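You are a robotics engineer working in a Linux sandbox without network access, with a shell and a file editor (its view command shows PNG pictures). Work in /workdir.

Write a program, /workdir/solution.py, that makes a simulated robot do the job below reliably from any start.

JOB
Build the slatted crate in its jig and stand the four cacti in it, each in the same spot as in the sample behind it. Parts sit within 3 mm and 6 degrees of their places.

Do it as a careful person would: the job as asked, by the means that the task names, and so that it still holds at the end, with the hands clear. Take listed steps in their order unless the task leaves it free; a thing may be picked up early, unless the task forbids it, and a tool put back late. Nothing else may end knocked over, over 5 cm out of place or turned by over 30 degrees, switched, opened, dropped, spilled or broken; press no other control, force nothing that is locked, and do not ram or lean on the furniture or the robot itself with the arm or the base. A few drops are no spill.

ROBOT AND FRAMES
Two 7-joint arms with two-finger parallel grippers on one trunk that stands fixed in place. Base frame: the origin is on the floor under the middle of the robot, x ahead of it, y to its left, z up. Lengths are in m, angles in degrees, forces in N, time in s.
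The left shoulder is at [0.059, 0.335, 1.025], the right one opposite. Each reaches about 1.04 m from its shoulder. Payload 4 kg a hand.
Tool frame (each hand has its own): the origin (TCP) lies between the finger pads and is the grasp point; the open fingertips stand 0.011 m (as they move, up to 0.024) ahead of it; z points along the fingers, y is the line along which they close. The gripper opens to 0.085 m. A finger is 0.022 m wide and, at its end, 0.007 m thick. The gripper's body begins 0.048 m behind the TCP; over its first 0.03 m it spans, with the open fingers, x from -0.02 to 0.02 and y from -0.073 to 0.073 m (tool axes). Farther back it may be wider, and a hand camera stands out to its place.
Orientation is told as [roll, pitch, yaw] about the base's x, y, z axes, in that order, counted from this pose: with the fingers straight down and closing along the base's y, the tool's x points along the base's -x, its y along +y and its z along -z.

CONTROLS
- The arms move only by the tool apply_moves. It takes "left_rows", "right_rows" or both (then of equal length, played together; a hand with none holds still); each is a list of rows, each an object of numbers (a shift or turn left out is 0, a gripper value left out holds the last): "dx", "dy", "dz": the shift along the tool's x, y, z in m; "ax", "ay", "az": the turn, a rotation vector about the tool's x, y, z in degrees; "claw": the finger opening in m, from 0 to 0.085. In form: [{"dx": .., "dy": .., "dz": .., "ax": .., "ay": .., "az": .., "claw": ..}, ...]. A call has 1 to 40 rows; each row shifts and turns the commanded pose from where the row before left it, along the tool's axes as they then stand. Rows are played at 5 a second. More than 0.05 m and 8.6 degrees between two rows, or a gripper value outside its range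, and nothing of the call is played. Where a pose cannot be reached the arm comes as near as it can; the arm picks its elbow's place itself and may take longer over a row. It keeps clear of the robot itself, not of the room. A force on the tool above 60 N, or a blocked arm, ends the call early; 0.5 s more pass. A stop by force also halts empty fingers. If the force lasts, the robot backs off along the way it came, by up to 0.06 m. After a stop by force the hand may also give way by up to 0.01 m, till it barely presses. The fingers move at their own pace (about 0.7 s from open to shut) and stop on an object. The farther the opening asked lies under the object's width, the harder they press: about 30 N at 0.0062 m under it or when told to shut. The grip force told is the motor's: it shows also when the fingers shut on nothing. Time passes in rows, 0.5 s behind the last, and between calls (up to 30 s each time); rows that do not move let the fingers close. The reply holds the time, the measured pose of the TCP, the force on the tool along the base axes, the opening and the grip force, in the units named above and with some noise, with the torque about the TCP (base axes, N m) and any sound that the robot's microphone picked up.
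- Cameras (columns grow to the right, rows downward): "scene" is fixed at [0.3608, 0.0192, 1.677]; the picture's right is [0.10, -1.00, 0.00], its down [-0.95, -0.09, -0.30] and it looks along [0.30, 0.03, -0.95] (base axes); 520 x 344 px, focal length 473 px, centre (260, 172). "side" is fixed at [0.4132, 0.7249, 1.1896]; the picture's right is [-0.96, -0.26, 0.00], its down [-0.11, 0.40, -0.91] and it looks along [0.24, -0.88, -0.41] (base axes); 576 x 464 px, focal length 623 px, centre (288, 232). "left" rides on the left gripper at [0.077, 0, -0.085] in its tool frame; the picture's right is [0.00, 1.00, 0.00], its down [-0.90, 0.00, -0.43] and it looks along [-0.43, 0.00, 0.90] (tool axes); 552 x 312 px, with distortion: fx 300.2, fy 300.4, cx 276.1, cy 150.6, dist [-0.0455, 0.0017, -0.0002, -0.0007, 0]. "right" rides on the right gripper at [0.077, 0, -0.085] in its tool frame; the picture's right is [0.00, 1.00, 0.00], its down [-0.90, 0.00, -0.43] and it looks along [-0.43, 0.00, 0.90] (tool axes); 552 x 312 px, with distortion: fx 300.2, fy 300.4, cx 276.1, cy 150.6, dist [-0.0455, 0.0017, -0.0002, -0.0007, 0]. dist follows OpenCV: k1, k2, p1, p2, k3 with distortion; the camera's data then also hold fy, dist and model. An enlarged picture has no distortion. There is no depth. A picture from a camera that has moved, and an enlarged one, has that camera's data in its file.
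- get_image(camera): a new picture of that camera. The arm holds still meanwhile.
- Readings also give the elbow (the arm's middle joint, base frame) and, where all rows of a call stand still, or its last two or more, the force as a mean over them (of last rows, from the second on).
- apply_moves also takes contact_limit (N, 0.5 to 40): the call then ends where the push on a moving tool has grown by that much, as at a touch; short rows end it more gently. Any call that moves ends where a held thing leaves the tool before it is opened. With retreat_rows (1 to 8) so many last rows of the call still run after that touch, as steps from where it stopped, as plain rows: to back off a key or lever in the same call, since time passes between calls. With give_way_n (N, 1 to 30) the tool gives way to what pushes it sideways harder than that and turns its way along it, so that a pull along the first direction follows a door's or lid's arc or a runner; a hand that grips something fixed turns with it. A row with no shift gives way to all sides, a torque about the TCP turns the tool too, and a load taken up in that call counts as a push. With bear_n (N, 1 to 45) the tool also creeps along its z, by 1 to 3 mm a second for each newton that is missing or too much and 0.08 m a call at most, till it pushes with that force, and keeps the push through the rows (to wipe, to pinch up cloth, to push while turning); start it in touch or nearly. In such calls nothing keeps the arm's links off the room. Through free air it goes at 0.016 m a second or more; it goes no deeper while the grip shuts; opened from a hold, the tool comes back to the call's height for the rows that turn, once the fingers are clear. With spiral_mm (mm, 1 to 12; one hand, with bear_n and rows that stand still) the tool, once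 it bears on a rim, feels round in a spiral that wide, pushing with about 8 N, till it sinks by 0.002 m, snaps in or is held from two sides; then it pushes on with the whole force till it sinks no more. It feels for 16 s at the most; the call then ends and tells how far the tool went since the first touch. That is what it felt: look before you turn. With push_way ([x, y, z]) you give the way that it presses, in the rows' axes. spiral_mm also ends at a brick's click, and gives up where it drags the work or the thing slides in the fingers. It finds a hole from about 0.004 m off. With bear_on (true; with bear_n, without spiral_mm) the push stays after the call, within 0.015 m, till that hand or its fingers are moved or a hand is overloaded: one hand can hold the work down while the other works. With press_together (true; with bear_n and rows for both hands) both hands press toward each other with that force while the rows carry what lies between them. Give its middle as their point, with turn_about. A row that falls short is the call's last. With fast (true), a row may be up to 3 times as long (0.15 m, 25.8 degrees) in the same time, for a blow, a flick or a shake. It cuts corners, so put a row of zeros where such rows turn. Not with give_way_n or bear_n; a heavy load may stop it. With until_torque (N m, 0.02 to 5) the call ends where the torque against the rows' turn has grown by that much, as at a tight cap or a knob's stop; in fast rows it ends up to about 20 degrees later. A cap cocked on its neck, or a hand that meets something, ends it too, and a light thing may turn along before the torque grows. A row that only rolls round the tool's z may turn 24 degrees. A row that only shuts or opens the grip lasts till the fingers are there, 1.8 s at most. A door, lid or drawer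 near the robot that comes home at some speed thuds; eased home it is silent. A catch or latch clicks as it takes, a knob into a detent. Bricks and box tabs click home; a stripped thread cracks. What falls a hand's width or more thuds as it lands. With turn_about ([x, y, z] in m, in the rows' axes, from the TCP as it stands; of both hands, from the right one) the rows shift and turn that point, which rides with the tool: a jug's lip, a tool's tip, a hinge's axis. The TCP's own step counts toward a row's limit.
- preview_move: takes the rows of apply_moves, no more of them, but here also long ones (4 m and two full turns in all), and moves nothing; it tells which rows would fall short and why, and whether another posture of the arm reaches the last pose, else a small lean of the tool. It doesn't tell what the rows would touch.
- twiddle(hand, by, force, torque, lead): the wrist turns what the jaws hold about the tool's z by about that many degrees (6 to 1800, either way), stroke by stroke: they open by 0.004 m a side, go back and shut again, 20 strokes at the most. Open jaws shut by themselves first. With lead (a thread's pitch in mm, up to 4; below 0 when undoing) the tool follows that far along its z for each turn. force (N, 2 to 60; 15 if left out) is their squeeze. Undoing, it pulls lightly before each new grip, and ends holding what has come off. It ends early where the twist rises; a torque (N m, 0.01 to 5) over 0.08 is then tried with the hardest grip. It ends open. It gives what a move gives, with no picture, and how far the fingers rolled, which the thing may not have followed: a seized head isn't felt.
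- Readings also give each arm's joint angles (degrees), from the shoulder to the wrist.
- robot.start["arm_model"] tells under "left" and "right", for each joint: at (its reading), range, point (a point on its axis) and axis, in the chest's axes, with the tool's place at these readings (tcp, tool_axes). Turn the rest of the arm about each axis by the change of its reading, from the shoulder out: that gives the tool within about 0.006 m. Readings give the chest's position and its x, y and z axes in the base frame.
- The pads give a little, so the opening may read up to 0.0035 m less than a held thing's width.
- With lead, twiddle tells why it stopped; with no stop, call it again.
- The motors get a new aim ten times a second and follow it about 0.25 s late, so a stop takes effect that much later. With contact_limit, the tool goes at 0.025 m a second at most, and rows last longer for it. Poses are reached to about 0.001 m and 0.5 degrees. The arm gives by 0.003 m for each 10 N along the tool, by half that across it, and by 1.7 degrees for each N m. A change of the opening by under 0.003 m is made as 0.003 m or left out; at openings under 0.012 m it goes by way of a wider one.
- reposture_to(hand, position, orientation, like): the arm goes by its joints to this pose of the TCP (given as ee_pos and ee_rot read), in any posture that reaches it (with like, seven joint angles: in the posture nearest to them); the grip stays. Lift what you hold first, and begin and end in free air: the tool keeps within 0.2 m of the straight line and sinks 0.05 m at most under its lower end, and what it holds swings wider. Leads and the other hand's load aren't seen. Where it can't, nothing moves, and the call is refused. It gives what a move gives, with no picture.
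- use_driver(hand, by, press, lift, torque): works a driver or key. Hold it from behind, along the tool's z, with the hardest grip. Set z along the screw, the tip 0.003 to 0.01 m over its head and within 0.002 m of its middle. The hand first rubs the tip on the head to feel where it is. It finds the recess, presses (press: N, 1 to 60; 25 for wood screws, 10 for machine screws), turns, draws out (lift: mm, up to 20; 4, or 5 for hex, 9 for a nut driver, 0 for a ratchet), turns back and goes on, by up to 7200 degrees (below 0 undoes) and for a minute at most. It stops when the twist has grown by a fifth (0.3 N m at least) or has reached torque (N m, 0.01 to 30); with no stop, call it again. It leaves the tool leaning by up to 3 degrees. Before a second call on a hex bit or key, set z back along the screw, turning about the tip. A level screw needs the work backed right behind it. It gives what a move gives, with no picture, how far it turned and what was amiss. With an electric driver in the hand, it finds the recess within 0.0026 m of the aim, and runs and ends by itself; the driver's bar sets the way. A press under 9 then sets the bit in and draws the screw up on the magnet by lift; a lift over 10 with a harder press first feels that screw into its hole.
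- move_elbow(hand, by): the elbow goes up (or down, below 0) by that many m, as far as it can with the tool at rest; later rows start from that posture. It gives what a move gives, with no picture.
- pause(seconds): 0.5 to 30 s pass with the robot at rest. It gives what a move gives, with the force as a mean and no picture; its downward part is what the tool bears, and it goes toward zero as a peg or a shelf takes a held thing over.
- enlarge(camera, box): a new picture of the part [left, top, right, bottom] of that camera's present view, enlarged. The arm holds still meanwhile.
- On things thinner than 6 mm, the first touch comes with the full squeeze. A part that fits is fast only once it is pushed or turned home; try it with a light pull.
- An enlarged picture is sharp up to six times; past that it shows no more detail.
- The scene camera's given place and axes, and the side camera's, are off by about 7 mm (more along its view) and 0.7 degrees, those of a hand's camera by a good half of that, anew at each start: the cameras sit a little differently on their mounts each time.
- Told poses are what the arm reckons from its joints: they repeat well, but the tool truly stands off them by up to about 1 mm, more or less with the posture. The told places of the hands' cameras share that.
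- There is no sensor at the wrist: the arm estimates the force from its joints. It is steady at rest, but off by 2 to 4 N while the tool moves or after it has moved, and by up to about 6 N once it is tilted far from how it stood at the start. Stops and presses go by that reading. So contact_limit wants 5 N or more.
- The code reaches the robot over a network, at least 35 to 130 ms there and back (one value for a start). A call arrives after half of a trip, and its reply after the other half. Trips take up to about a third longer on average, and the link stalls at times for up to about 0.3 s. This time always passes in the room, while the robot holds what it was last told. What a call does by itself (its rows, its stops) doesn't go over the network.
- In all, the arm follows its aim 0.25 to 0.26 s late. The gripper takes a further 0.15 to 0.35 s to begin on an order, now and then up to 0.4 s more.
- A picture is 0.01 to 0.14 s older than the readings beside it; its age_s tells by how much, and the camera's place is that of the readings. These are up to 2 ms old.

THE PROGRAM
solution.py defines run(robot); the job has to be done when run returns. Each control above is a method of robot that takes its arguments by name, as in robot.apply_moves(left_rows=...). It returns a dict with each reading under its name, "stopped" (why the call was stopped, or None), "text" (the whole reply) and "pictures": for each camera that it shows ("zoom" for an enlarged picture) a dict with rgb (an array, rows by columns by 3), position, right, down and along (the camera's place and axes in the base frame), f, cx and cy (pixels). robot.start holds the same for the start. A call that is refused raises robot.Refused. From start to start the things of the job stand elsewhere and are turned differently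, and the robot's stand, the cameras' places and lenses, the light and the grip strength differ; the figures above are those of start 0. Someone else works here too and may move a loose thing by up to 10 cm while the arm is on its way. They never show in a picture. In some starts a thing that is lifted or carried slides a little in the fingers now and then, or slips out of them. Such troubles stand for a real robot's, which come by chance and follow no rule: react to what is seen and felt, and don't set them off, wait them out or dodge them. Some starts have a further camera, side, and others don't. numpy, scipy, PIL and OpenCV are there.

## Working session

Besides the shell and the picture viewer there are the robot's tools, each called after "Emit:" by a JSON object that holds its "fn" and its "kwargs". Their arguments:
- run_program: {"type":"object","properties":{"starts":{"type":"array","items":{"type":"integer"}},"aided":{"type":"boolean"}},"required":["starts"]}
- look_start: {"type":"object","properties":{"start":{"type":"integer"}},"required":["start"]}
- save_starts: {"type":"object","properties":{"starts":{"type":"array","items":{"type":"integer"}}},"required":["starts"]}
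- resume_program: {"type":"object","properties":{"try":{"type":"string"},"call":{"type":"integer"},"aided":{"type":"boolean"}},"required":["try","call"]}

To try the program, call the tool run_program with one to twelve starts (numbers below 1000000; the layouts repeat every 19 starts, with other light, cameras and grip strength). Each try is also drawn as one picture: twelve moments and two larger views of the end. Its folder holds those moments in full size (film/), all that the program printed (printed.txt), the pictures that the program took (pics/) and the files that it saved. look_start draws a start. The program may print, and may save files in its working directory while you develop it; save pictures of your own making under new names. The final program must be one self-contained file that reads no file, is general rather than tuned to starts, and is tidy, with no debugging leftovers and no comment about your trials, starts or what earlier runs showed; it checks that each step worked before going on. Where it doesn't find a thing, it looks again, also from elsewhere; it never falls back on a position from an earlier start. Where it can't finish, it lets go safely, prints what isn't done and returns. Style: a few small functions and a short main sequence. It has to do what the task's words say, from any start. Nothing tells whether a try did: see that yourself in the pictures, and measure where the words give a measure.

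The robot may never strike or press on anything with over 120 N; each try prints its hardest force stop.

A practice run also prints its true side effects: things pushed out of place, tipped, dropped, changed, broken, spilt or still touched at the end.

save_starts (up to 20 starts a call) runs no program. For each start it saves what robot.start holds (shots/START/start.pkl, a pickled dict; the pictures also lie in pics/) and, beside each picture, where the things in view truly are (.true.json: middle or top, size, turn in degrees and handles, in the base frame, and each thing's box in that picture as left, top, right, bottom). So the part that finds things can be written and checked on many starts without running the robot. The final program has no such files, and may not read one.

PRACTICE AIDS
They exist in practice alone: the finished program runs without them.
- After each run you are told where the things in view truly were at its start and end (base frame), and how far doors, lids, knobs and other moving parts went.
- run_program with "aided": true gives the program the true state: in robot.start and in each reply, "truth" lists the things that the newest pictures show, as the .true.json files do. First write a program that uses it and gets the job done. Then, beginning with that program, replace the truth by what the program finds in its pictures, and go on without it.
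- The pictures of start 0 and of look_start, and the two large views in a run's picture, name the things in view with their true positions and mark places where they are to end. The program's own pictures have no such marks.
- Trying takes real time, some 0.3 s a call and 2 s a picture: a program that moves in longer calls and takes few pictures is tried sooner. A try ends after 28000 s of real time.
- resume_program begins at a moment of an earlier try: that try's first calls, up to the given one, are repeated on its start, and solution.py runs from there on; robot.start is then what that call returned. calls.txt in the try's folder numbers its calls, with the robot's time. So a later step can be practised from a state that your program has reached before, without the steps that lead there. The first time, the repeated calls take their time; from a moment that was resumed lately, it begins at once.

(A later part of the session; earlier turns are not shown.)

```bash
cd /workdir && cat src/a_base.py
```

```text
"""Build the slatted crate in its jig, then stand the four cacti in it as in the sample.

Lengths are in mm, angles in degrees, and poses are 4x4 matrices in the base frame.
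A hand's pose has its origin at the shut fingertips, z toward the wrist, y along the
line on which the fingers close, and the hand camera on its -x side.
"""
import contextlib
import copy
import itertools
import warnings
from collections import namedtuple

import cv2
import numpy as np
from numpy.linalg import inv, norm
from scipy.ndimage import map_coordinates
from scipy.optimize import least_squares
from scipy.spatial.transform import Rotation

warnings.filterwarnings("ignore", "Gimbal lock")
CHANCE = np.random.default_rng(0)


class Stuck(Exception):
    """A step cannot be carried on."""


class Lost(Stuck):
    """A part is not seen where it was last known to be."""

    def __init__(self, part, why):
        super().__init__(why)
        self.part = part


# ---------------------------------------------------------------- geometry

def frames(values):
    """Poses from rows of x, y, z, roll, pitch, yaw."""
    values = np.asarray(values, float)
    poses = np.tile(np.eye(4), values.shape[:-1] + (1, 1))
    poses[..., :3, :3] = Rotation.from_euler("xyz", values[..., 3:], degrees=True).as_matrix()
    poses[..., :3, 3] = values[..., :3]
    return poses


def frame(x=0, y=0, z=0, roll=0, pitch=0, yaw=0):
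    return frames([x, y, z, roll, pitch, yaw])


def angles(pose):
    return Rotation.from_matrix(pose[:3, :3]).as_euler("xyz", degrees=True)


def values_of(pose):
    return np.r_[pose[:3, 3], angles(pose)]


def carry(pose, points):
    """Points given in a frame (or in each of a stack of frames), in the frame's parent."""
    return np.asarray(points, float) @ np.swapaxes(pose[..., :3, :3], -1, -2) + pose[..., None, :3, 3]


def raised(pose, by):
    return frame(z=by) @ pose


def mismatch(pose, goal):
    """Distance and angle between two poses."""
    turn = Rotation.from_matrix(pose[:3, :3].T @ goal[:3, :3]).magnitude()
    return norm(pose[:3, 3] - goal[:3, 3]), np.degrees(turn)


def pieces_of(a, b, step):
    """Short pieces (pairs of points) spread along a line."""
    count = max(1, int(norm(b - a) / step))
    middles = a + np.outer((np.arange(count) + 1) / (count + 1), b - a)
    return np.stack([middles, middles + 0.1 * (b - a) / norm(b - a)], axis=1)


def edges(corners, z, closed=True, step=2.0):
    """Pieces along the rim of a level face; the bright face lies to their left."""
    corners = np.c_[np.array(corners, float), np.full(len(corners), z)]
    sides = zip(corners if closed else corners[:-1], np.roll(corners, -1, axis=0))
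    return np.concatenate([pieces_of(a, b, step) for a, b in sides])


def square(x, y, half_x, half_y):
    return [(x + i * half_x, y + j * half_y) for i, j in ((-1, -1), (1, -1), (1, 1), (-1, 1))]


def circle(x, y, radius, count=20):
    return [(x + radius * np.cos(a), y + radius * np.sin(a)) for a in np.arange(count) * 2 * np.pi / count]


def moved(pose, pieces):
    return carry(pose, pieces.reshape(-1, 3)).reshape(pieces.shape)


def lattice(*axes):
    return np.stack(np.meshgrid(*axes, indexing="ij"), axis=-1).reshape(-1, len(axes)).astype(float)


def ring(half_x, half_y, z):
    shares = np.linspace(-1, 1, 5)
    return np.r_[lattice(half_x * shares, [-half_y, half_y], [z]), lattice([-half_x, half_x], half_y * shares, [z])]


def axis(*heights):
    return lattice([0], [0], heights)


def block(low, high, step, radius=0.0):
    """Spheres (x, y, z, radius) that fill a box."""
    return lattice(*[np.linspace(a, b, int(np.ceil((b - a) / step)) + 1) for a, b in zip(low, high)], [radius])


def shifted(pose, spheres):
    return np.c_[carry(pose, spheres[:, :3]), spheres[:, 3]]


# ---------------------------------------------------------------- the kit

TABLE, OVER_ALL, SILL_EDGE = 730.0, 865.0, 920.0
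QUARTERS = [(1, 1), (1, -1), (-1, 1), (-1, -1)]

# The crate's frame lies in the middle of its floor, level with the tops of the two battens.
HOLES = [frame(17.5 * i, 23 * j, -9) for i, j in QUARTERS]
SIDE_SEATS = [frame(-50.6, 0, 59, yaw=90), frame(50.6, 0, 59, yaw=-90)]
SLAT_SEATS = [frame(0, y, 9.5 + 19 * level) for level in range(3) for y in (-58, 58)]
SOCKET_EDGES = np.concatenate([edges(square(41.5 * i, 58 * j, 3.7, 3.7)[::-1], 0, step=1.2) for i, j in QUARTERS])
HOLE_EDGES = np.concatenate([edges(circle(*hole[:2, 3], 11.4)[::-1], -3.1) for hole in HOLES])
FLOOR_EDGES = np.concatenate([SOCKET_EDGES, HOLE_EDGES])

# A side's frame lies over the middle of its top slat, level with the post tops; y points outward.
POST_EDGES = np.concatenate(
    [edges(line, 0, False, 1.0) for x in (-58, 58) for line in (
        [(x - 6, -2), (x - 6, -14.5), (x - 3, -14.5)], [(x + 3, -14.5), (x + 6, -14.5), (x + 6, -2)],
        [(x - 2, -9.9), (x + 2, -9.9)])])
SIDE_EDGES = np.concatenate([POST_EDGES, edges([(-50, -1.5), (50, -1.5)], -4, False, 2.5),
                             edges([(66, -1.5), (66, 1.5), (-66, 1.5), (-66, -1.5)], -4, False, 2.5)])
WALL_EDGES = np.concatenate([moved(seat, SIDE_EDGES) for seat in SIDE_SEATS])

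# An end slat's frame lies in its middle, with x along it.
HALF_SLAT = np.concatenate([edges([(-32, -1.5), (32, -1.5)], 8, False, 1.5),
                            edges([(33, -1.3), (38.3, -1.3)], 9.5, False, 1.2),
                            edges([(-38.3, -1.3), (-33, -1.3)], 9.5, False, 1.2),
                            edges([(39.9, -1.2), (39.9, 1.2)], 8, False, 0.3)])
SLAT_EDGES = np.concatenate([HALF_SLAT, moved(frame(yaw=180), HALF_SLAT)])
SLAT_RIM = np.concatenate([moved(frame(roll=90) @ frame(yaw=yaw), edges(line, 0, False, step)) for yaw in (0, 180)
                           for line, step in (([(-32, -8), (32, -8)], 1.5), ([(39.9, -7.5), (39.9, 7.5)], 0.5),
                                              ([(33.5, -9.5), (38, -9.5)], 1), ([(-38, -9.5), (-33.5, -9.5)], 1))])

TOP_EDGES = np.concatenate([WALL_EDGES] + [moved(seat, SLAT_EDGES) for seat in SLAT_SEATS[-2:]])

# Where the parts stand in their racks, whose frames lie on the table under their middles.
SIDE_SLOTS = [frame(x, 0, 73, yaw=-90) for x in (-17.5, 30.5)]
SLAT_SLOTS = [frame(x, y, 14.5) for y in (-36, 0, 36) for x in (-57, 57)]

# The parts as boxes (low corner, high corner).
SIDE_BOXES = ([((-66, -1.5, low), (66, 1.5, high)) for low, high in ((-20, -4), (-39, -23), (-58, -42), (-68, -60.5))]
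              + [((x - 6, -14.5, -59), (x + 6, -1.5, 0)) for x in (-58, 58)]
              + [((x - 3, -12, -67), (x + 3, -6, -59)) for x in (-58, 58)])
SLAT_BOXES = [((-39.9, -1.5, -8), (39.9, 1.5, 8))] + [
    ((x - 3, -1.5, z), (x + 3, 1.5, z + 1.5)) for x in (-36, 36) for z in (-9.5, 8)]
BATTEN_BOXES = [((-49, y - 7, -12), (49, y + 7, 0)) for y in (-59, 59)]
WALL_BOXES = np.array([((x - 1.5, -66, -9), (x + 1.5, 66, 55)) for x in (-50.6, 50.6)]
                      + [((-50, y - 1.5, 0), (50, y + 1.5, 56)) for y in (-58, 58)])

# The tops of the jig with the floor in it, and of the racks.
JIG_BULK = np.r_[block((-70, -87, -12), (70, 87, -12), 8), block((-52, -68, 0), (52, 68, 0), 10)]
SIDE_RACK_BULK = np.concatenate([block((-52, -81, 5), (52, 81, 5), 8)] + [
    block((x - 8, y - 9, 14), (x + 8, y + 9, 14), 9) for x in (-26.5, 21.5) for y in (-58, 58)])
SLAT_RACK_BULK = np.concatenate([block((-112, -60, 5), (112, 60, 5), 8)] + [
    shifted(slot, block((-35, -6.5, -2), (35, 6.5, -2), 14)) for slot in SLAT_SLOTS])


# ---------------------------------------------------------------- hands and cameras

TIP, WRIST, UPPER_ARM, FOREARM, REACH = 24.0, 333.5, 421.0, 314.5, 732.0
TOOL_AXES = np.diag([-1.0, 1.0, -1.0])
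SQUEEZE, AJAR = 8, 6
USUAL = np.array([-30.0, 15.0, -32.0, 92.0, 8.0, 75.0, 156.0])  # joint angles with the elbow up and a little outward
ARM_PLAY = np.array([0.6, 0.6, 0.6, 0.2, 0.2, 0.2])


def tuck(opening):
    """How far the fingertips draw back as they open."""
    return 57 - np.sqrt(57 ** 2 - (opening / 2 - 6) ** 2)


def hand_boxes(opening):
    """The hand's bulk as boxes (low corner, high corner)."""
    gap = opening / 2
    half = [((-11, gap, tuck(opening)), (11, gap + 12, 36)), ((-14, gap, 36), (14, gap + 22, 42)),
            ((-14, gap, 42), (14, gap + 36, 57)), ((-19, gap, 57), (19, gap + 48, 72)),
            ((-19, 0, 72), (19, 68, 115))]
    other = [((x0, -y1, z0), (x1, -y0, z1)) for (x0, y0, z0), (x1, y1, z1) in half]
    rest = [((-46, -46, 115), (46, 46, 380)), ((30, -17, 102), (56, 17, 142)),
            ((-101, -20, 102), (-40, 20, 140)), ((-85, -47, 148), (0, 47, 195))]
    return np.array(half + other + rest, float)


def hand_bulk(opening, step):
    return np.concatenate([block(low, high, step) for low, high in hand_boxes(opening)])


def struck(boxes, eye, points, within=np.inf):
    """Which lines of sight run into a box, within that share of the way to their points."""
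    spans = (boxes[:, :, None] - eye) / (points - eye)
    entry, leave = spans.min(axis=1).max(axis=2), spans.max(axis=1).min(axis=2)
    return ((0 < entry) & (entry < np.minimum(leave, within))).any(axis=0)


def ramp(value, low, high):
    return np.clip((value - low) / (high - low), 0, 1)


class View:
    """One undistorted picture, with its camera's pose, its colour maps and what is hidden in it."""

    def __init__(self, picture, mount, hands):
        self.told = np.eye(4)
        axes = np.column_stack([picture[key] for key in ("right", "down", "along")])
        self.told[:3, :3] = Rotation.from_matrix(axes).as_matrix()
        self.told[:3, 3] = 1000 * np.asarray(picture["position"])
        self.pose = self.told @ mount
        self.f, self.centre = picture["f"], np.array([picture["cx"], picture["cy"]]) - 0.5
        self.rgb = np.asarray(picture["rgb"], np.float32)
        self.white = self.rgb.min(axis=2)
        self.shades = np.log(cv2.GaussianBlur(self.rgb, (0, 0), 0.8) + 6)
        red, green, blue = np.moveaxis(self.shades, 2, 0)
        plant = ramp(green - (red + blue) / 2, 0.14, 0.28) * ramp(green - np.maximum(red, blue), 0.02, 0.10)
        self.colours = {
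            "green": plant,
            "red": ramp(red - green, 0.05, 0.35),
            "yellow": ramp(np.minimum(red, green) - blue, 0.30, 0.50) * (1 - plant),
            "pink": ramp(np.minimum(red - 0.1, blue + 0.1) - green, 0.08, 0.20),
            "blue": ramp(blue - red, 0.15, 0.55),
            "grey": (1 - ramp(abs(blue - red), 0.15, 0.32)) * (1 - plant),
            "board": ramp(red - blue, 0.18, 0.36),
            "table": ramp(blue - red, 0.05, 0.20),
            "white": ramp(self.white, 110, 180) * (1 - ramp(blue - red, 0.10, 0.25)),
        }
        self.colours["pale"] = (ramp(blue - red, 0.25, 0.12) * ramp(red - blue, 0.45, 0.28) * (1 - plant)
                                * ramp(self.white, 35, 65))
        self.screens, self.free = [], np.ones(self.white.shape, np.uint8)
        for pose, opening in hands:
            self.hide(pose, hand_boxes(opening))

    def hide(self, pose, boxes):
        """Count as hidden what lies behind some boxes, given in that frame."""
        boxes = np.add(boxes, [[-1.5], [1.5]])
        self.screens.append((inv(pose) @ self.pose, boxes))
        for low, high in boxes:
            corners = carry(pose, lattice(*zip(low, high)))
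            if carry(inv(self.pose), corners)[:, 2].min() > 5:
                blot(self.free, self.pixels(corners))

    def pixels(self, points):
        local = (points - self.pose[:3, 3]) @ self.pose[:3, :3]
        return self.centre + self.f * local[..., :2] / np.maximum(local[..., 2:], 1.0)

    def rays(self, pixels):
        return np.c_[(pixels - self.centre) / self.f, np.ones(len(pixels))] @ self.pose[:3, :3].T

    def scale(self, point):
        """Pixels for each mm at that point."""
        return self.f / max(carry(inv(self.pose), [point])[0, 2], 20.0)

    def with_fingers(self):
        """The same view, with nothing counted as hidden."""
        view = copy.copy(self)
        view.screens = []
        return view

    def since(self, earlier):
        """The same view, with colours only where it differs from an earlier one taken from the same place."""
        pixels = lattice(*map(np.arange, self.white.shape))[:, ::-1]
        there = earlier.pixels(self.pose[:3, 3] + 470 * self.rays(pixels)).reshape(*self.white.shape, 2)
        old = cv2.remap(earlier.shades, there.astype(np.float32), None, cv2.INTER_LINEAR, None, cv2.BORDER_REPLICATE)
        new = self.shades - np.median(self.shades - old, axis=(0, 1))
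        change = ramp(np.maximum(new - cv2.dilate(old, None), cv2.erode(old, None) - new).mean(axis=2), 0.02, 0.08)
        change = cv2.morphologyEx(change, cv2.MORPH_CLOSE, None, iterations=4)
        view = copy.copy(self)
        view.colours = {name: colour * change for name, colour in self.colours.items()}
        return view

    def sees(self, points):
        """Which points lie in the picture, with no screen before them."""
        seen = read(np.ones_like(self.free), self.pixels(points), order=0) > 0
        for camera, boxes in self.screens:
            seen &= ~struck(boxes, camera[:3, 3], carry(camera @ inv(self.pose), points), 1)
        return seen

    def clear_of(self, bodies, points):
        """Which points lie, in the picture, outside the outlines of some bodies made of spheres."""
        free = np.ones_like(self.free)
        for spheres in bodies:
            corners = spheres[:, None, :3] + (spheres[:, None, 3:] + 1) * np.r_[np.eye(3), -np.eye(3)]
            blot(free, self.pixels(corners.reshape(-1, 3)))
        return read(free, self.pixels(points), order=0) > 0


def blot(image, pixels):
    cv2.fillConvexPoly(image, cv2.convexHull(pixels.round().astype(np.int32)), 0)


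def read(image, pixels, order=1):
    return map_coordinates(image, [pixels[..., 1], pixels[..., 0]], order=order)


class Hand:
    """One arm with its gripper and its camera."""

    def __init__(self, robot, name):
        self.robot, self.name, self.reading = robot, name, robot.start
        self.side = 1 if name == "left" else -1
        self.other = self.load = None
        self.aim = self.pose
        self.shoulder = 1000 * (np.array(robot.start["chest position"]) + robot.start["arm_model"][name]["point"][1])
        self.mount = np.eye(4)
        self.lens = View(robot.start["pictures"][name], self.mount, [])
        self.camera = inv(self.pose) @ self.lens.told

    @property
    def pose(self):
        position = 1000 * np.array(self.reading[self.name + "_ee_pos"])
        return frame(*position, *self.reading[self.name + "_ee_rot"]) @ frame(z=-TIP)

    @property
    def opening(self):
        return 1000 * self.reading[self.name + "_gripper_width"]

    def holds(self, grip):
        """Whether something of about the grip's width keeps the fingers from the opening that they shut to."""
        return max(grip.width - SQUEEZE, 0) + 1.4 < self.opening < grip.width + 5

    def spheres(self):
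        """The bulk of the hand and the forearm."""
        wrist, elbow = carry(self.pose, axis(WRIST))[0], 1000 * np.array(self.reading[self.name + "_elbow"])
        return np.r_[shifted(self.pose, hand_bulk(self.opening, 25)), np.linspace([*wrist, 62], [*elbow, 62], 12)]

    def turn_of(self, pose):
        """Roll, pitch and yaw, the yaw counted the way round that this wrist can turn."""
        roll, pitch, yaw = angles(pose)
        return np.array([roll, pitch, self.side * ((self.side * yaw + 25) % 360 - 25)])

    def stretch(self, pose):
        return norm(carry(pose, [(0, 0, WRIST)])[0] - self.shoulder)

    def strain(self, pose):
        """A cost for taking a pose with the elbow up; infinite beyond the joints' ranges."""
        arm = carry(pose, [(0, 0, WRIST)])[0] - self.shoulder
        span, bearing = norm(arm), np.arctan2(arm[1], arm[0])
        if span > REACH:
            return np.inf
        slope = np.arcsin(arm[2] / span) - np.arccos((span ** 2 + FOREARM ** 2 - UPPER_ARM ** 2) / (2 * span * FOREARM))
        ahead, _, up = -pose[:3, 2] @ frame(pitch=-np.degrees(slope), yaw=np.degrees(bearing))[:3, :3]
        twist = self.side * (self.turn_of(pose)[2] - np.degrees(bearing))
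        if up > -0.35 or ahead < -0.33 or not 15 < twist < 335:
            return np.inf
        return max(span - 680, 0) ** 2 / 700

    def reaching(self, pose, pivot):
        """The pose, leant about a point toward the shoulder as far as it takes to reach it."""
        hinge = np.cross(pose[:3, 2], self.shoulder - pivot)
        lean = np.eye(4)
        lean[:3, :3] = Rotation.from_rotvec(hinge / norm(hinge), degrees=True).as_matrix()
        for _ in range(40):
            if self.stretch(pose) > REACH - 4:
                pose = frame(*pivot) @ lean @ frame(*-pivot) @ pose
        return pose

    def play(self, rows, **limits):
        for first in range(0, len(rows), 40):
            batch = {self.name + "_rows": rows[first:first + 40]}
            self.reading = self.other.reading = self.robot.apply_moves(**batch, **limits)
            if self.reading["stopped"] or "out of reach" in self.reading["text"]:
                return False
        return True

    def course(self, goal, step=30.0):
        """The poses on the way to a goal, with the wrist on a straight line."""
        here = self.aim
        turns = np.array([self.turn_of(here), self.turn_of(goal)])
        wrists = np.array([carry(pose, [(0, 0, WRIST)])[0] for pose in (here, goal)])
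        length = max(norm(wrists[1] - wrists[0]), mismatch(here, goal)[0])
        count = int(max(length / step, np.abs(turns[1] - turns[0]).sum() / 7.5)) + 1
        blends = np.linspace([1, 0], [0, 1], count + 1)[1:]
        poses = frames(np.c_[blends @ wrists, blends @ turns]) @ frame(z=-WRIST)
        poses[:, 2, 3] = blends @ [here[2, 3], goal[2, 3]]
        return poses

    def move(self, goal, step=30.0, opening=None, **limits):
        """Go to a pose; False if that was cut short."""
        rows, last = [], self.aim @ frame(z=TIP)
        for pose in self.course(goal, step):
            tool = pose @ frame(z=TIP)
            change = inv(last) @ tool
            shift = TOOL_AXES @ change[:3, 3] / 1000
            turn = TOOL_AXES @ Rotation.from_matrix(change[:3, :3]).as_rotvec(degrees=True)
            rows.append(dict(zip(("dx", "dy", "dz", "ax", "ay", "az"), map(float, [*shift, *turn]))))
            last = tool
        if opening is not None:
            rows[0]["claw"] = opening / 1000
        free = self.play(rows + [{"dx": 0.0}], **limits)
        # Rows start from the pose last aimed at. The arm's own play is only partly chased, a push not at all.
        gap = values_of(inv(goal) @ self.pose)
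        self.aim = goal if free and limits else goal @ frames(gap - 0.7 * np.clip(gap, -ARM_PLAY, ARM_PLAY))
        for hand in (self, self.other):
            if hand.load and not hand.holds(hand.load.grip):
                hand.load = None
                raise Stuck("it slipped out of the fingers")
        return free

    def feel(self, goal, step, force):
        """Move until a touch of that force, and leave no push behind; False if there was such a touch."""
        free = self.move(goal, step, contact_limit=force)
        if free and self.pose[2, 3] - goal[2, 3] > 1.8:
            self.move(self.pose)
        return free

    def grip(self, opening):
        self.load = None
        self.play([{"claw": opening / 1000}, {"dx": 0.0}])

    def aiming(self, target, distance, yaw, pitch):
        """The pose from which the camera has the target in the middle of its picture."""
        pose = frame(*target, pitch=pitch, yaw=yaw) @ frame(*-carry(self.camera, [(0, 0, distance)])[0])
        return self.reaching(pose, np.array(target))

    def over(self, pose, by):
        """The pose drawn back along the fingers' faces: upward, or from under the window sill along the fingers."""
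        up = (0, 0, 1) - pose[2, 1] * pose[:3, 1] if pose[0, 3] < SILL_EDGE - 20 else pose[:3, 2]
        pose = frame(*by * up / norm(up)) @ pose
        return self.reaching(pose, pose[:3, 3])

    def hanging(self, pose):
        """The pose with the fingers straight down under the same wrist, and at the same height."""
        tip = np.array([*carry(pose, [(0, 0, WRIST)])[0, :2], pose[2, 3]])
        return self.reaching(frame(*tip, yaw=angles(pose)[2]), tip)

    def aloft(self, pose, height):
        """The pose lifted to a height for travelling, and drawn back from under the window sill."""
        tip = np.array([min(pose[0, 3], SILL_EDGE - 75), pose[1, 3], max(pose[2, 3], height)])
        return self.reaching(frame(*(tip - pose[:3, 3])) @ pose, tip)

    def travel(self, goal, height=OVER_ALL + 20, opening=None):
        """Go up, across and down to a pose."""
        if mismatch(self.pose, goal)[0] < 25 and mismatch(self.pose, goal)[1] < 20:
            return self.move(goal, 8, opening)
        return (self.move(self.aloft(self.pose, height), 15) and self.move(self.aloft(goal, height), 30, opening)
                and self.move(goal, 15))

    def go(self, goal, height=OVER_ALL + 20, opening=None):
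        """Travel to a pose; if that is cut short, start afresh from the usual posture."""
        if not self.travel(goal, height, opening):
            self.rest()
            if not self.travel(goal, height, opening):
                raise Stuck("the hand was stopped on its way")

    def rest(self):
        """Go aside, with the arm in its usual posture."""
        place = frame(450, 360 * self.side, 1020, yaw=20 * self.side)
        if mismatch(self.pose, place)[0] > 5:
            self.move(self.aloft(self.pose, OVER_ALL + (60 if self.load else 20)), 15)
            self.move(place)
        if mismatch(self.pose, place)[0] > 5 or np.abs(self.reading[self.name + "_joint angles"] - USUAL).max() > 30:
            self.reading = self.robot.reposture_to(
                hand=self.name, position=(carry(place, axis(TIP))[0] / 1000).tolist(),
                orientation=angles(place).tolist(), like=USUAL.tolist())
            self.aim = self.pose

    def look(self, points=None, margin=12.0):
        """A picture, enlarged to the given points with that margin round them."""
        self.reading = self.robot.pause(seconds=0.5)
        size = np.array(self.lens.white.shape[::-1], float)
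        middle, span = size / 2, size
        if points is not None:
            self.lens.pose = self.pose @ self.camera @ self.mount
            pixels = np.clip(self.lens.pixels(points), 0, size)
            low, high = pixels.min(axis=0), pixels.max(axis=0)
            extent = high - low + 2 * margin * self.lens.scale(points.mean(axis=0))
            span = size * np.clip((extent / size).max(), 0.2, 1)
            middle = np.clip((low + high) / 2, span / 2, size - span / 2)
        box = [int(round(v)) for v in (*(middle - span / 2), *(middle + span / 2))]
        picture = self.robot.enlarge(camera=self.name, box=box)["pictures"]["zoom"]
        return View(picture, self.mount, [(hand.pose, hand.opening) for hand in (self, self.other)])
```

```bash
cd /workdir && cat src/b_vision.py src/c_parts.py
```

```text
# ---------------------------------------------------------------- fitting models to pictures
# A model is a function of a view and a pose. It gives pairs of an image and of edge pieces
# (in the thing's own frame) at which that image falls by about 1 toward the outside.

def fall(image, pixels, gap):
    """How much an image falls across a table of pixels; for one in colour, how much it changes either way."""
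    inner, outer = (cv2.remap(image, np.float32(pixels + by), None, cv2.INTER_LINEAR) for by in (-gap, gap))
    return norm(inner - outer, axis=2) if image.ndim == 3 else inner - outer


def wooden(pieces):
    return lambda view, pose: [(view.white / 45, pieces)]


def fingertips(opening):
    """The long edges of the dark fingertips, as their own hand's camera sees them."""
    inner, outer = opening / 2 - 0.3, opening / 2 + 6.5
    lines = [(4, 16, inner), (7, 4, outer), (16, 4, -inner), (4, 7, -outer)]
    pieces = np.concatenate([moved(frame(pitch=-90), edges([(a, y), (b, y)], 11, False, 0.25)) for a, b, y in lines])
    return lambda view, pose: [(-view.shades.max(axis=2), pieces)]


def wireframe(boxes):
    """The visible edges of a wooden thing made of boxes, in any pose; those of its outline count twice."""
    boxes = np.array(boxes, float)
    lines = [line for low, high in boxes for line in itertools.permutations(lattice(*zip(low, high)), 2)]
    pieces = np.concatenate([pieces_of(a, b, 2.5) for a, b in lines if (a != b).sum() == 1 and norm(a - b) > 2])
    forward = (pieces[:, 1] > pieces[:, 0]).any(axis=1)

    def model(view, pose):
        eye = carry(inv(pose), [view.pose[:3, 3]])[0]
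        outward = np.cross(pieces[:, 0] - eye, pieces[:, 1] - pieces[:, 0])
        inner = struck(boxes, eye, pieces[:, 0] + 0.3 * outward / norm(outward, axis=1, keepdims=True))
        covered = struck(boxes + [[0.1], [-0.1]], eye, pieces[:, 0], 1)
        return [(1.3 * view.colours["pale"], pieces[~inner]), (view.shades / 0.45, pieces[forward & ~covered])]
    return model


def traced(views, model, pose):
    """The model's edges that each view can see: view, image, points, and 1 mm outward in pixels."""
    for view in views:
        for image, pieces in model(view, pose):
            pieces = pieces[view.sees(carry(pose, pieces[:, 0]))]
            if len(pieces):
                along = np.diff(view.pixels(moved(pose, pieces)), axis=1)[:, 0]
                outward = along[:, ::-1] * [-1, 1] / norm(along, axis=1, keepdims=True)
                yield view, image, pieces[:, 0], outward * view.scale(pose[:3, 3])


def agreement(traces, poses):
    """For each pose, the share of the model's edges that the pictures bear out."""
    total, count = np.zeros(len(poses)), 1
    for view, image, points, outward in traces:
        pixels = view.pixels(carry(poses, points))
        gap = outward * max(1.3, 1.3 / norm(outward[0]))
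        total += np.clip(fall(image, pixels, gap), -0.3, 1).sum(axis=1)
        count += len(points)
    return total / count


def matched(traces, pose, span):
    """The steepest fall of the image within a span across each edge piece."""
    matches = []
    for view, image, points, outward in traces:
        scale = norm(outward[0])
        offsets = np.linspace(-1, 1, 25) * max(span, 1.5 / scale)
        pixels = view.pixels(carry(pose, points))
        line = pixels[:, None] + offsets[:, None] * outward[:, None]
        falls = fall(image, line, outward[:, None] * max(0.35, 1 / scale))
        peak = falls.max(axis=1)
        crest = np.clip(falls - 0.8 * peak[:, None], 0, None) + 1e-9
        found = pixels + outward * (crest @ offsets / crest.sum(axis=1))[:, None]
        weight = ramp(peak, 0.1, 0.5) * (falls[:, [0, -1]].max(axis=1) < 0.9 * peak) * min(1.0, scale / 2)
        matches.append((view, points, found, outward * weight[:, None] / scale ** 2))
    return matches


def adjusted(matches, place, spread, start, tolerance):
    """The values, each within about its spread, for which place(values, view) fits the matches."""
    def misfit(shares):
        gaps = [((view.pixels(carry(place(shares * spread, view), points)) - found) * across).sum(axis=1)
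                for view, points, found, across in matches]
        gaps = np.concatenate(gaps + [[]]) / tolerance
        return np.r_[np.sign(gaps) * np.sqrt(np.log1p(gaps ** 2)), 4 * shares]
    return least_squares(misfit, start / spread, max_nfev=25).x * spread


def locate(views, model, guess, spread, pivot=None):
    """The pose near the guess that fits best, and its agreement.

    The spread bounds the shifts and turns, which are taken in the pivot's frame."""
    pivot = guess if pivot is None else pivot
    spread, local = np.maximum(spread, 0.01), inv(pivot) @ guess

    def place(values, view=None):
        return pivot @ frames(values) @ local

    traces = list(traced(views, model, guess))
    if not traces:
        return guess, 0.0
    points = carry(local, np.concatenate([trace[2] for trace in traces]))
    levers = [norm(np.delete(points, axis, axis=1), axis=1).mean() for axis in range(3)]
    grain = max(1.0, 1.2 / max(norm(trace[3][0]) for trace in traces))
    steps = grain * np.r_[1, 1, 1, np.degrees(1 / np.array(levers))]
    grid = lattice(*[step * np.arange(-count, count + 1) for step, count in zip(steps, spread // steps)])
    grid = grid[np.argsort(norm(grid / spread, axis=1) * CHANCE.random(len(grid)))[:25000]]
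    few = [(view, image, points[::len(points) // 90 + 1], outward[::len(points) // 90 + 1])
           for view, image, points, outward in traces]
    scores = np.concatenate([agreement(few, place(some)) for some in np.array_split(grid, len(grid) // 500 + 1)])
    values = grid[np.argmax(scores - 0.02 * norm(grid / spread, axis=1))]
    for span in (1.6, 1.0, 0.7):
        traces = list(traced(views, model, place(values)))
        values = adjusted(matched(traces, place(values), span), place, spread, values, 0.3 * span * grain)
    return place(values), agreement(traces, place(values[None]))[0]


# ---------------------------------------------------------------- the cacti

def beads(*lines):
    """Spheres (x, y, z, radius) strung along lines whose corners are given the same way."""
    return np.concatenate([np.linspace(a, b, int(norm(np.subtract(a, b)) / 2) + 2)[:-1]
                           for line in lines for a, b in zip(line, line[1:])] + [[line[-1] for line in lines]])


def stem(x, y, top, radius):
    return [(x, y, 28, radius), (x, y, top - radius, radius)]


def branch(x, fork, top):
    return [(x / 2, 0, fork, 3.4), (x, 0, fork, 3.4), (x, 0, top - 3.4, 3.4)]


# A cactus's frame lies under the middle of its pot. Each kind has its green stems, its flower, the
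# colours of pot and flower, and the width, heights and directions at which the plant can be held.
Kind = namedtuple("Kind", "stems flower pot bloom width heights turns")
ALL_ROUND = range(0, 360, 15)
KINDS = {
    "barrel": Kind(beads([(0, 0, 33, 12), (0, 0, 40.5, 13.2), (0, 0, 45.5, 12.8)]), [(0, 0, 58, 4)],
                   "red", "pink", 25, (41, 46), ALL_ROUND),
    "cluster": Kind(beads(stem(1.1, 5.2, 78, 4.9), stem(-4, -2.5, 68.5, 5.4), stem(5.8, -2.8, 54, 4.4)),
                    [(-4, -2.5, 70, 3.4)], "grey", "white", 19, (50, 55), range(-3, 357, 60)),
    "column": Kind(beads(stem(0, 0, 80, 7.5)), [(0, 0, 82, 3.8)], "yellow", "yellow", 14.5, (58, 65), ALL_ROUND),
    "saguaro": Kind(beads(stem(0, 0, 92.3, 6.2), branch(12, 55, 81), branch(-12, 64.5, 84)), [],
                    "blue", None, 12.5, (66, 74), (-9, 0, 9, 171, 180, 189)),
}
POT = np.concatenate([np.c_[circle(0, 0, radius), [z] * 20] for radius, z in ((9.4, 0), (13.5, 17), (13.5, 25.5))])
SOIL_EDGES = edges(circle(0, 0, 11.6, 30)[::-1], 25.5, step=1.2)


def hidden(points, eye, spheres):
    """Which points have a sphere on their line of sight, in front of them or behind."""
    sight = (points - eye) / norm(points - eye, axis=1, keepdims=True)
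    centres = spheres[:, :3] - eye
    return ((centres ** 2).sum(axis=1) - (sight @ centres.T) ** 2 < (spheres[:, 3] - 0.03) ** 2).any(axis=1)


def crown(kind):
    """The pattern of a cactus's top."""
    x, y, z, radius = kind.stems[kind.stems[:, 2].argmax()]
    pattern = [("green", 1, (x, y, z + radius) - axis(10, 16, 22))]
    if kind.flower:
        return pattern + [(kind.bloom, 1, kind.flower[0][:3] + 1.5 * lattice([-1, 1], [-1, 1], [0]))]
    return pattern + [("green", 0.5, axis(z, z + 3))]


def cactus_model(kind, close=False):
    """The outlines of the green stems and of the pot; for a close fit, also the soil's edge and a grey pot's sheen."""
    stems, plant = kind.stems, np.array([*kind.stems, *kind.flower])

    def model(view, pose):
        eye = carry(inv(pose), [view.pose[:3, 3]])[0]
        distance = norm(stems[:, :3] - eye, axis=1, keepdims=True)
        sight, sine = (stems[:, :3] - eye) / distance, stems[:, 3:] / distance
        across = np.cross(sight, (0, 0, 1))
        across /= norm(across, axis=1, keepdims=True)
        normals = np.array([c * across + s * np.cross(sight, across) for c, s in circle(0, 0, 1, 40)])
        points = (stems[:, :3] + stems[:, 3:] * (normals * np.sqrt(1 - sine ** 2) - sight * sine)).reshape(-1, 3)
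        green = np.stack([points, points + 0.1 * np.cross(normals, sight).reshape(-1, 3)], axis=1)
        pot = view.pixels(carry(pose, POT)).astype(np.float32)
        hull = POT[cv2.convexHull(pot, clockwise=True, returnPoints=False)[:, 0]]
        sides = zip(hull, np.roll(hull, -1, axis=0))
        near = SOIL_EDGES[close & (SOIL_EDGES[:, 0, :2] @ eye[:2] > 0)]
        rim = np.concatenate([pieces_of(a, b, 2.0) for a, b in sides] + [near])
        glaze = 1.3 * view.colours[kind.pot] + (view.white / 30 if close and kind.pot == "grey" else 0)
        return [(1.3 * view.colours["green"], green[~hidden(points, eye, plant) & (points[:, 2] > 27)]),
                (glaze, rim[~hidden(rim[:, 0], eye, plant)])]
    return model


# ---------------------------------------------------------------- the parts

def slat_outline(view, pose):
    """A slat before any background: its top if seen edge-on, else the rim of what looks like its face."""
    eye = carry(inv(pose), [view.pose[:3, 3]])[0]
    if abs(eye[1]) < 20:
        return wooden(SLAT_EDGES)(view, pose)
    face, halves = int(np.sign(eye[1])), []
    rim = SLAT_RIM[:, ::-face] + [0, 1.4 * face, 0]
    for half in (-1, 1):
        probes = view.pixels(carry(pose, lattice(half * np.arange(16, 34, 2), [1.5 * face], np.arange(-7, 3))))
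        shade = [np.median(read(view.shades[..., channel], probes)) for channel in range(3)]
        halves.append((-1.5 * ramp(norm(view.shades - shade, axis=2), 0.08, 0.45), rim[half * rim[:, 0, 0] > 0]))
    return halves


# A grip is the hand's pose in the part's frame, the openings to hold, take and let go, a cost,
# and whether it is one for a fallen part, where the fingertips may land on what the part lies on.
Grip = namedtuple("Grip", "pose width wide loose cost fallen", defaults=[False])


def grip_at(height, depth, yaw, pitch, width, cost=0.0):
    """A grip on the part's z axis at that height, with the fingertips so deep beyond it."""
    pose = frame(z=height, yaw=yaw, pitch=pitch) @ frame(z=-depth)
    return Grip(pose, width, width + 11, max(width + 6, 13), cost + abs(pitch - 6) / 15)


class Part:
    """A thing to be moved, with its pose as last seen and its seat in the crate's frame.

    slack, wobble and settle bound how far it may be off on the table, in the hand and (about its foot) in
    its seat. rise is the lift that frees it. Over its seat, entry is the height at which it is lined up,
    clear the one from which it is tried, pokes times between two looks, and leeway the one to let go at.
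    Once fallen, it is known by its look and shape, and can be taken by its spans: each a point, the axis
    that is to run between the fingers, a width and a cost. Its flips turn it into poses that look much the
    same, and a fit that agrees better than sure ends the search for it. It can be dragged by its pads (x, z)."""
    turns, foot, middle, pokes, leeway, tolerance, flat = (0,), frame(), frame(), 1, 3, (3, 3, 3), True
    flips, sure = [], 0.55

    def __init__(self, name, pose, seat):
        self.name, self.pose, self.seat, self.done = name, pose, seat, False
        self.grip = self.held = None
        self.slot, self.misses = pose, []

    def spheres(self):
        return shifted(self.pose, self.bulk)

    @property
    def tilt(self):
        return np.degrees(np.arccos(np.clip(self.pose[2, 2], -1, 1)))

    @property
    def astray(self):
        """Whether it has toppled or, if it is a wooden part, stands outside its rack."""
        return self.tilt > 20 or self.flat and mismatch(self.pose, self.slot)[0] > 10

    @property
    def clear(self):
        return self.entry

    def swap(self, twin):
        """Change roles with a like part: each keeps its seat."""
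        self.pose, twin.pose = twin.pose, self.pose
        self.slot, twin.slot = twin.slot, self.slot
        self.misses, twin.misses = twin.misses, self.misses

    def centre(self, pose):
        return (pose @ self.middle)[:3, 3]

    def lowest(self, pose):
        return (shifted(pose, self.bulk) @ [0, 0, 1, -1]).min()

    def resting(self, pose, ground=TABLE):
        """The pose, lifted as far as it reaches into the ground."""
        return raised(pose, max(ground - self.lowest(pose), 0))

    def standing(self, view, guess, spread):
        """Its upright pose near a guess, and the agreement; the top of a wooden part must also have its colour."""
        pose, score = locate([view], self.model, guess, spread)
        if self.flat:
            top = carry(pose, self.top)
            shades = read(view.colours["pale"], view.pixels(top))[view.sees(top)]
            score *= shades.sum() / (len(shades) + 0.2)
        return pose, score

    def fallen_grips(self):
        """Grips from above by which it can be picked up as it lies."""
        for point, along, width, risk in self.spans:
            across = np.cross(self.pose[:3, along], self.pose[:3, 1] if self.flat else (0, 0, 1))
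            middle = carry(self.pose, [point])[0] - (0, 0, width / 2 * abs(across[2]))
            heading, wide = np.degrees(np.arctan2(across[0], -across[1])), min(width + 11, 85)
            rolls = [] if abs(across[2]) > 0.6 else [0, -9, 9, -18, 18] if width < 30 else [0]
            for yaw, roll, pitch, shift in itertools.product([0, 180], rolls, range(-24, 25, 12), [0, -7, 7]):
                pose = frame(*middle, yaw=heading + yaw) @ frame(shift, 0, 0, roll, pitch) @ frame(z=-6 - tuck(width))
                overhang = 7 * np.sign(pitch) * (width > 70)  # a slat's end is narrower than a leaning finger
                cost = risk + abs(roll) / 4 + abs(pitch) / 8 + abs(shift + overhang) / 2
                yield Grip(inv(self.pose) @ pose, width, wide, wide, cost, True)

    def squared(self, held):
        """Its pose in the hand as the jaws leave it: free only to slide and turn in the plane between them."""
        return frames(values_of(held @ self.grip.pose) * [1, 0, 1, 0, 1, 0]) @ inv(self.grip.pose)

    def apart(self, pose, other):
        """The farthest that any point of the part goes from one pose to the other."""
        return norm(carry(pose, self.bulk[:, :3]) - carry(other, self.bulk[:, :3]), axis=1).max()


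class Side(Part):
    model = outline = staticmethod(wooden(SIDE_EDGES))
    boxes, shape = SIDE_BOXES, staticmethod(wireframe(SIDE_BOXES))
    look = [("pale", 1, lattice([-62, -30, 0, 30, 62], [0], [-52, -31, -8])),
            ("pale", 1, lattice([-58, 58], [-12], [-3, -30, -56])),
            ("pale", -2, np.r_[lattice([-74, 74], [-6], [-5, -30, -60]), lattice([-36, 0, 36], [0], [1, -73])])]
    top = lattice(np.arange(-60, 61, 10), [0], [-4])
    spans = [((x, 0, -36), 0, 64, 0) for x in (-34, 34)] + [
        ((x, -8, z), 2, 12, 0) for z in (-36, -16) for x in (-58, 58)]
    pads = lattice([0, -30, 30], [-31, -12, -50])
    flips, sure = [frame(), frame(z=-80.6, pitch=180), frame(yaw=180), frame(z=-80.6, roll=180)], 0.68
    bulk = np.concatenate([block((-64, 0, -66), (64, 0, -6), 12, 2)]
                          + [block((x, -8, -60), (x, -8, -6), 9, 6.5) for x in (-58, 58)])
    grips = [grip_at(-12, 10, yaw, pitch, 3) for yaw in (0, 180) for pitch in range(-30, 31, 5)]
    slack, wobble, settle = (10, 12, 0.9, 0.5, 0.5, 4), (6, 0.4, 9, 0, 6, 0), (1.5, 0.8, 6, 7, 4, 0.8)
    rise, entry, clear, pokes, foot, middle = 40, 28, 13, 6, frame(0, -9, -59), frame(z=-31)


class Slat(Part):
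    model, outline = staticmethod(wooden(SLAT_EDGES)), staticmethod(slat_outline)
    boxes, shape = SLAT_BOXES, staticmethod(wireframe(SLAT_BOXES))
    look = [("pale", 1, lattice([-36, -18, 0, 18, 36], [0], [-6, 0, 6])),
            ("pale", -1, np.r_[lattice([-45, 45], [0], [-5, 0, 5]), lattice([-26, -9, 9, 26], [0], [-12, 12])])]
    top = lattice(np.arange(-36, 37, 6), [0], [8])
    spans = [((-20, 0, 0), 0, 15, 0), ((20, 0, 0), 0, 15, 0), ((-28, 0, 0), 0, 22, 4), ((28, 0, 0), 0, 22, 4),
             ((0, 0, 0), 2, 80, 4)]
    pads = lattice([0, -20, 20], [0, -4, 4])
    bulk = block((-38, 0, -7.5), (38, 0, 6.5), 10, 1.5)
    grips = [grip_at(25, 26 / np.cos(np.radians(pitch)) - 11 * abs(np.tan(np.radians(pitch))), yaw, pitch, 3)
             for yaw in (0, 180) for pitch in range(-18, 19, 3)]
    slack, wobble, settle = (30, 12, 0.9, 0.5, 0.5, 4), (6, 0.4, 8, 0, 6, 0), (2, 3, 10, 0.5, 16, 6)
    turns, rise, leeway = (0, 180), 30, 6

    @property
    def entry(self):
        return 75 - self.seat[2, 3]


class Cactus(Part):
    slack, wobble, settle = (10, 10, 0.9, 0.5, 0.5, 25), (5, 2.5, 9, 1.5, 6, 20), (4, 4, 7, 10, 10, 20)
    turns, entry, leeway = range(0, 360, 30), 76, 4.5
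    middle, tolerance, flat = frame(z=42), (3.5, 3.5, 5), False

    def __init__(self, name, seat):
        super().__init__(name + " cactus", None, seat)
        self.kind = kind = KINDS[name]
        self.model = self.outline = cactus_model(kind, close=True)
        self.shape, self.spans = cactus_model(kind), [((0, 0, 17), 2, 27, 0), ((0, 0, 38), 2, kind.width, 0)]
        self.bulk = np.array([*kind.stems[::2], *kind.flower, (0, 0, 10, 10.5), (0, 0, 20, 14)])
        top = (self.bulk[:, 2] + self.bulk[:, 3]).max()
        self.rise = top - kind.heights[0] + 24
        self.look = [("green", 2, kind.stems[kind.stems[:, 2] > 32][::2, :3]),
                     ("green", -1, axis(6, 14, top + 6)), (kind.pot, 1, np.r_[axis(4, 12), ring(6, 6, 18)[::2]]),
                     *crown(kind)]
        self.grips = [grip_at(height, 12, yaw, pitch, kind.width, 0.5 * shallow) for yaw in kind.turns
                      for shallow, height in enumerate(kind.heights) for pitch in range(-40, 41, 8)]
        self.grips += [grip_at(22, 8, yaw, pitch, 27, 2) for yaw in ALL_ROUND for pitch in (-48, 48)]
```

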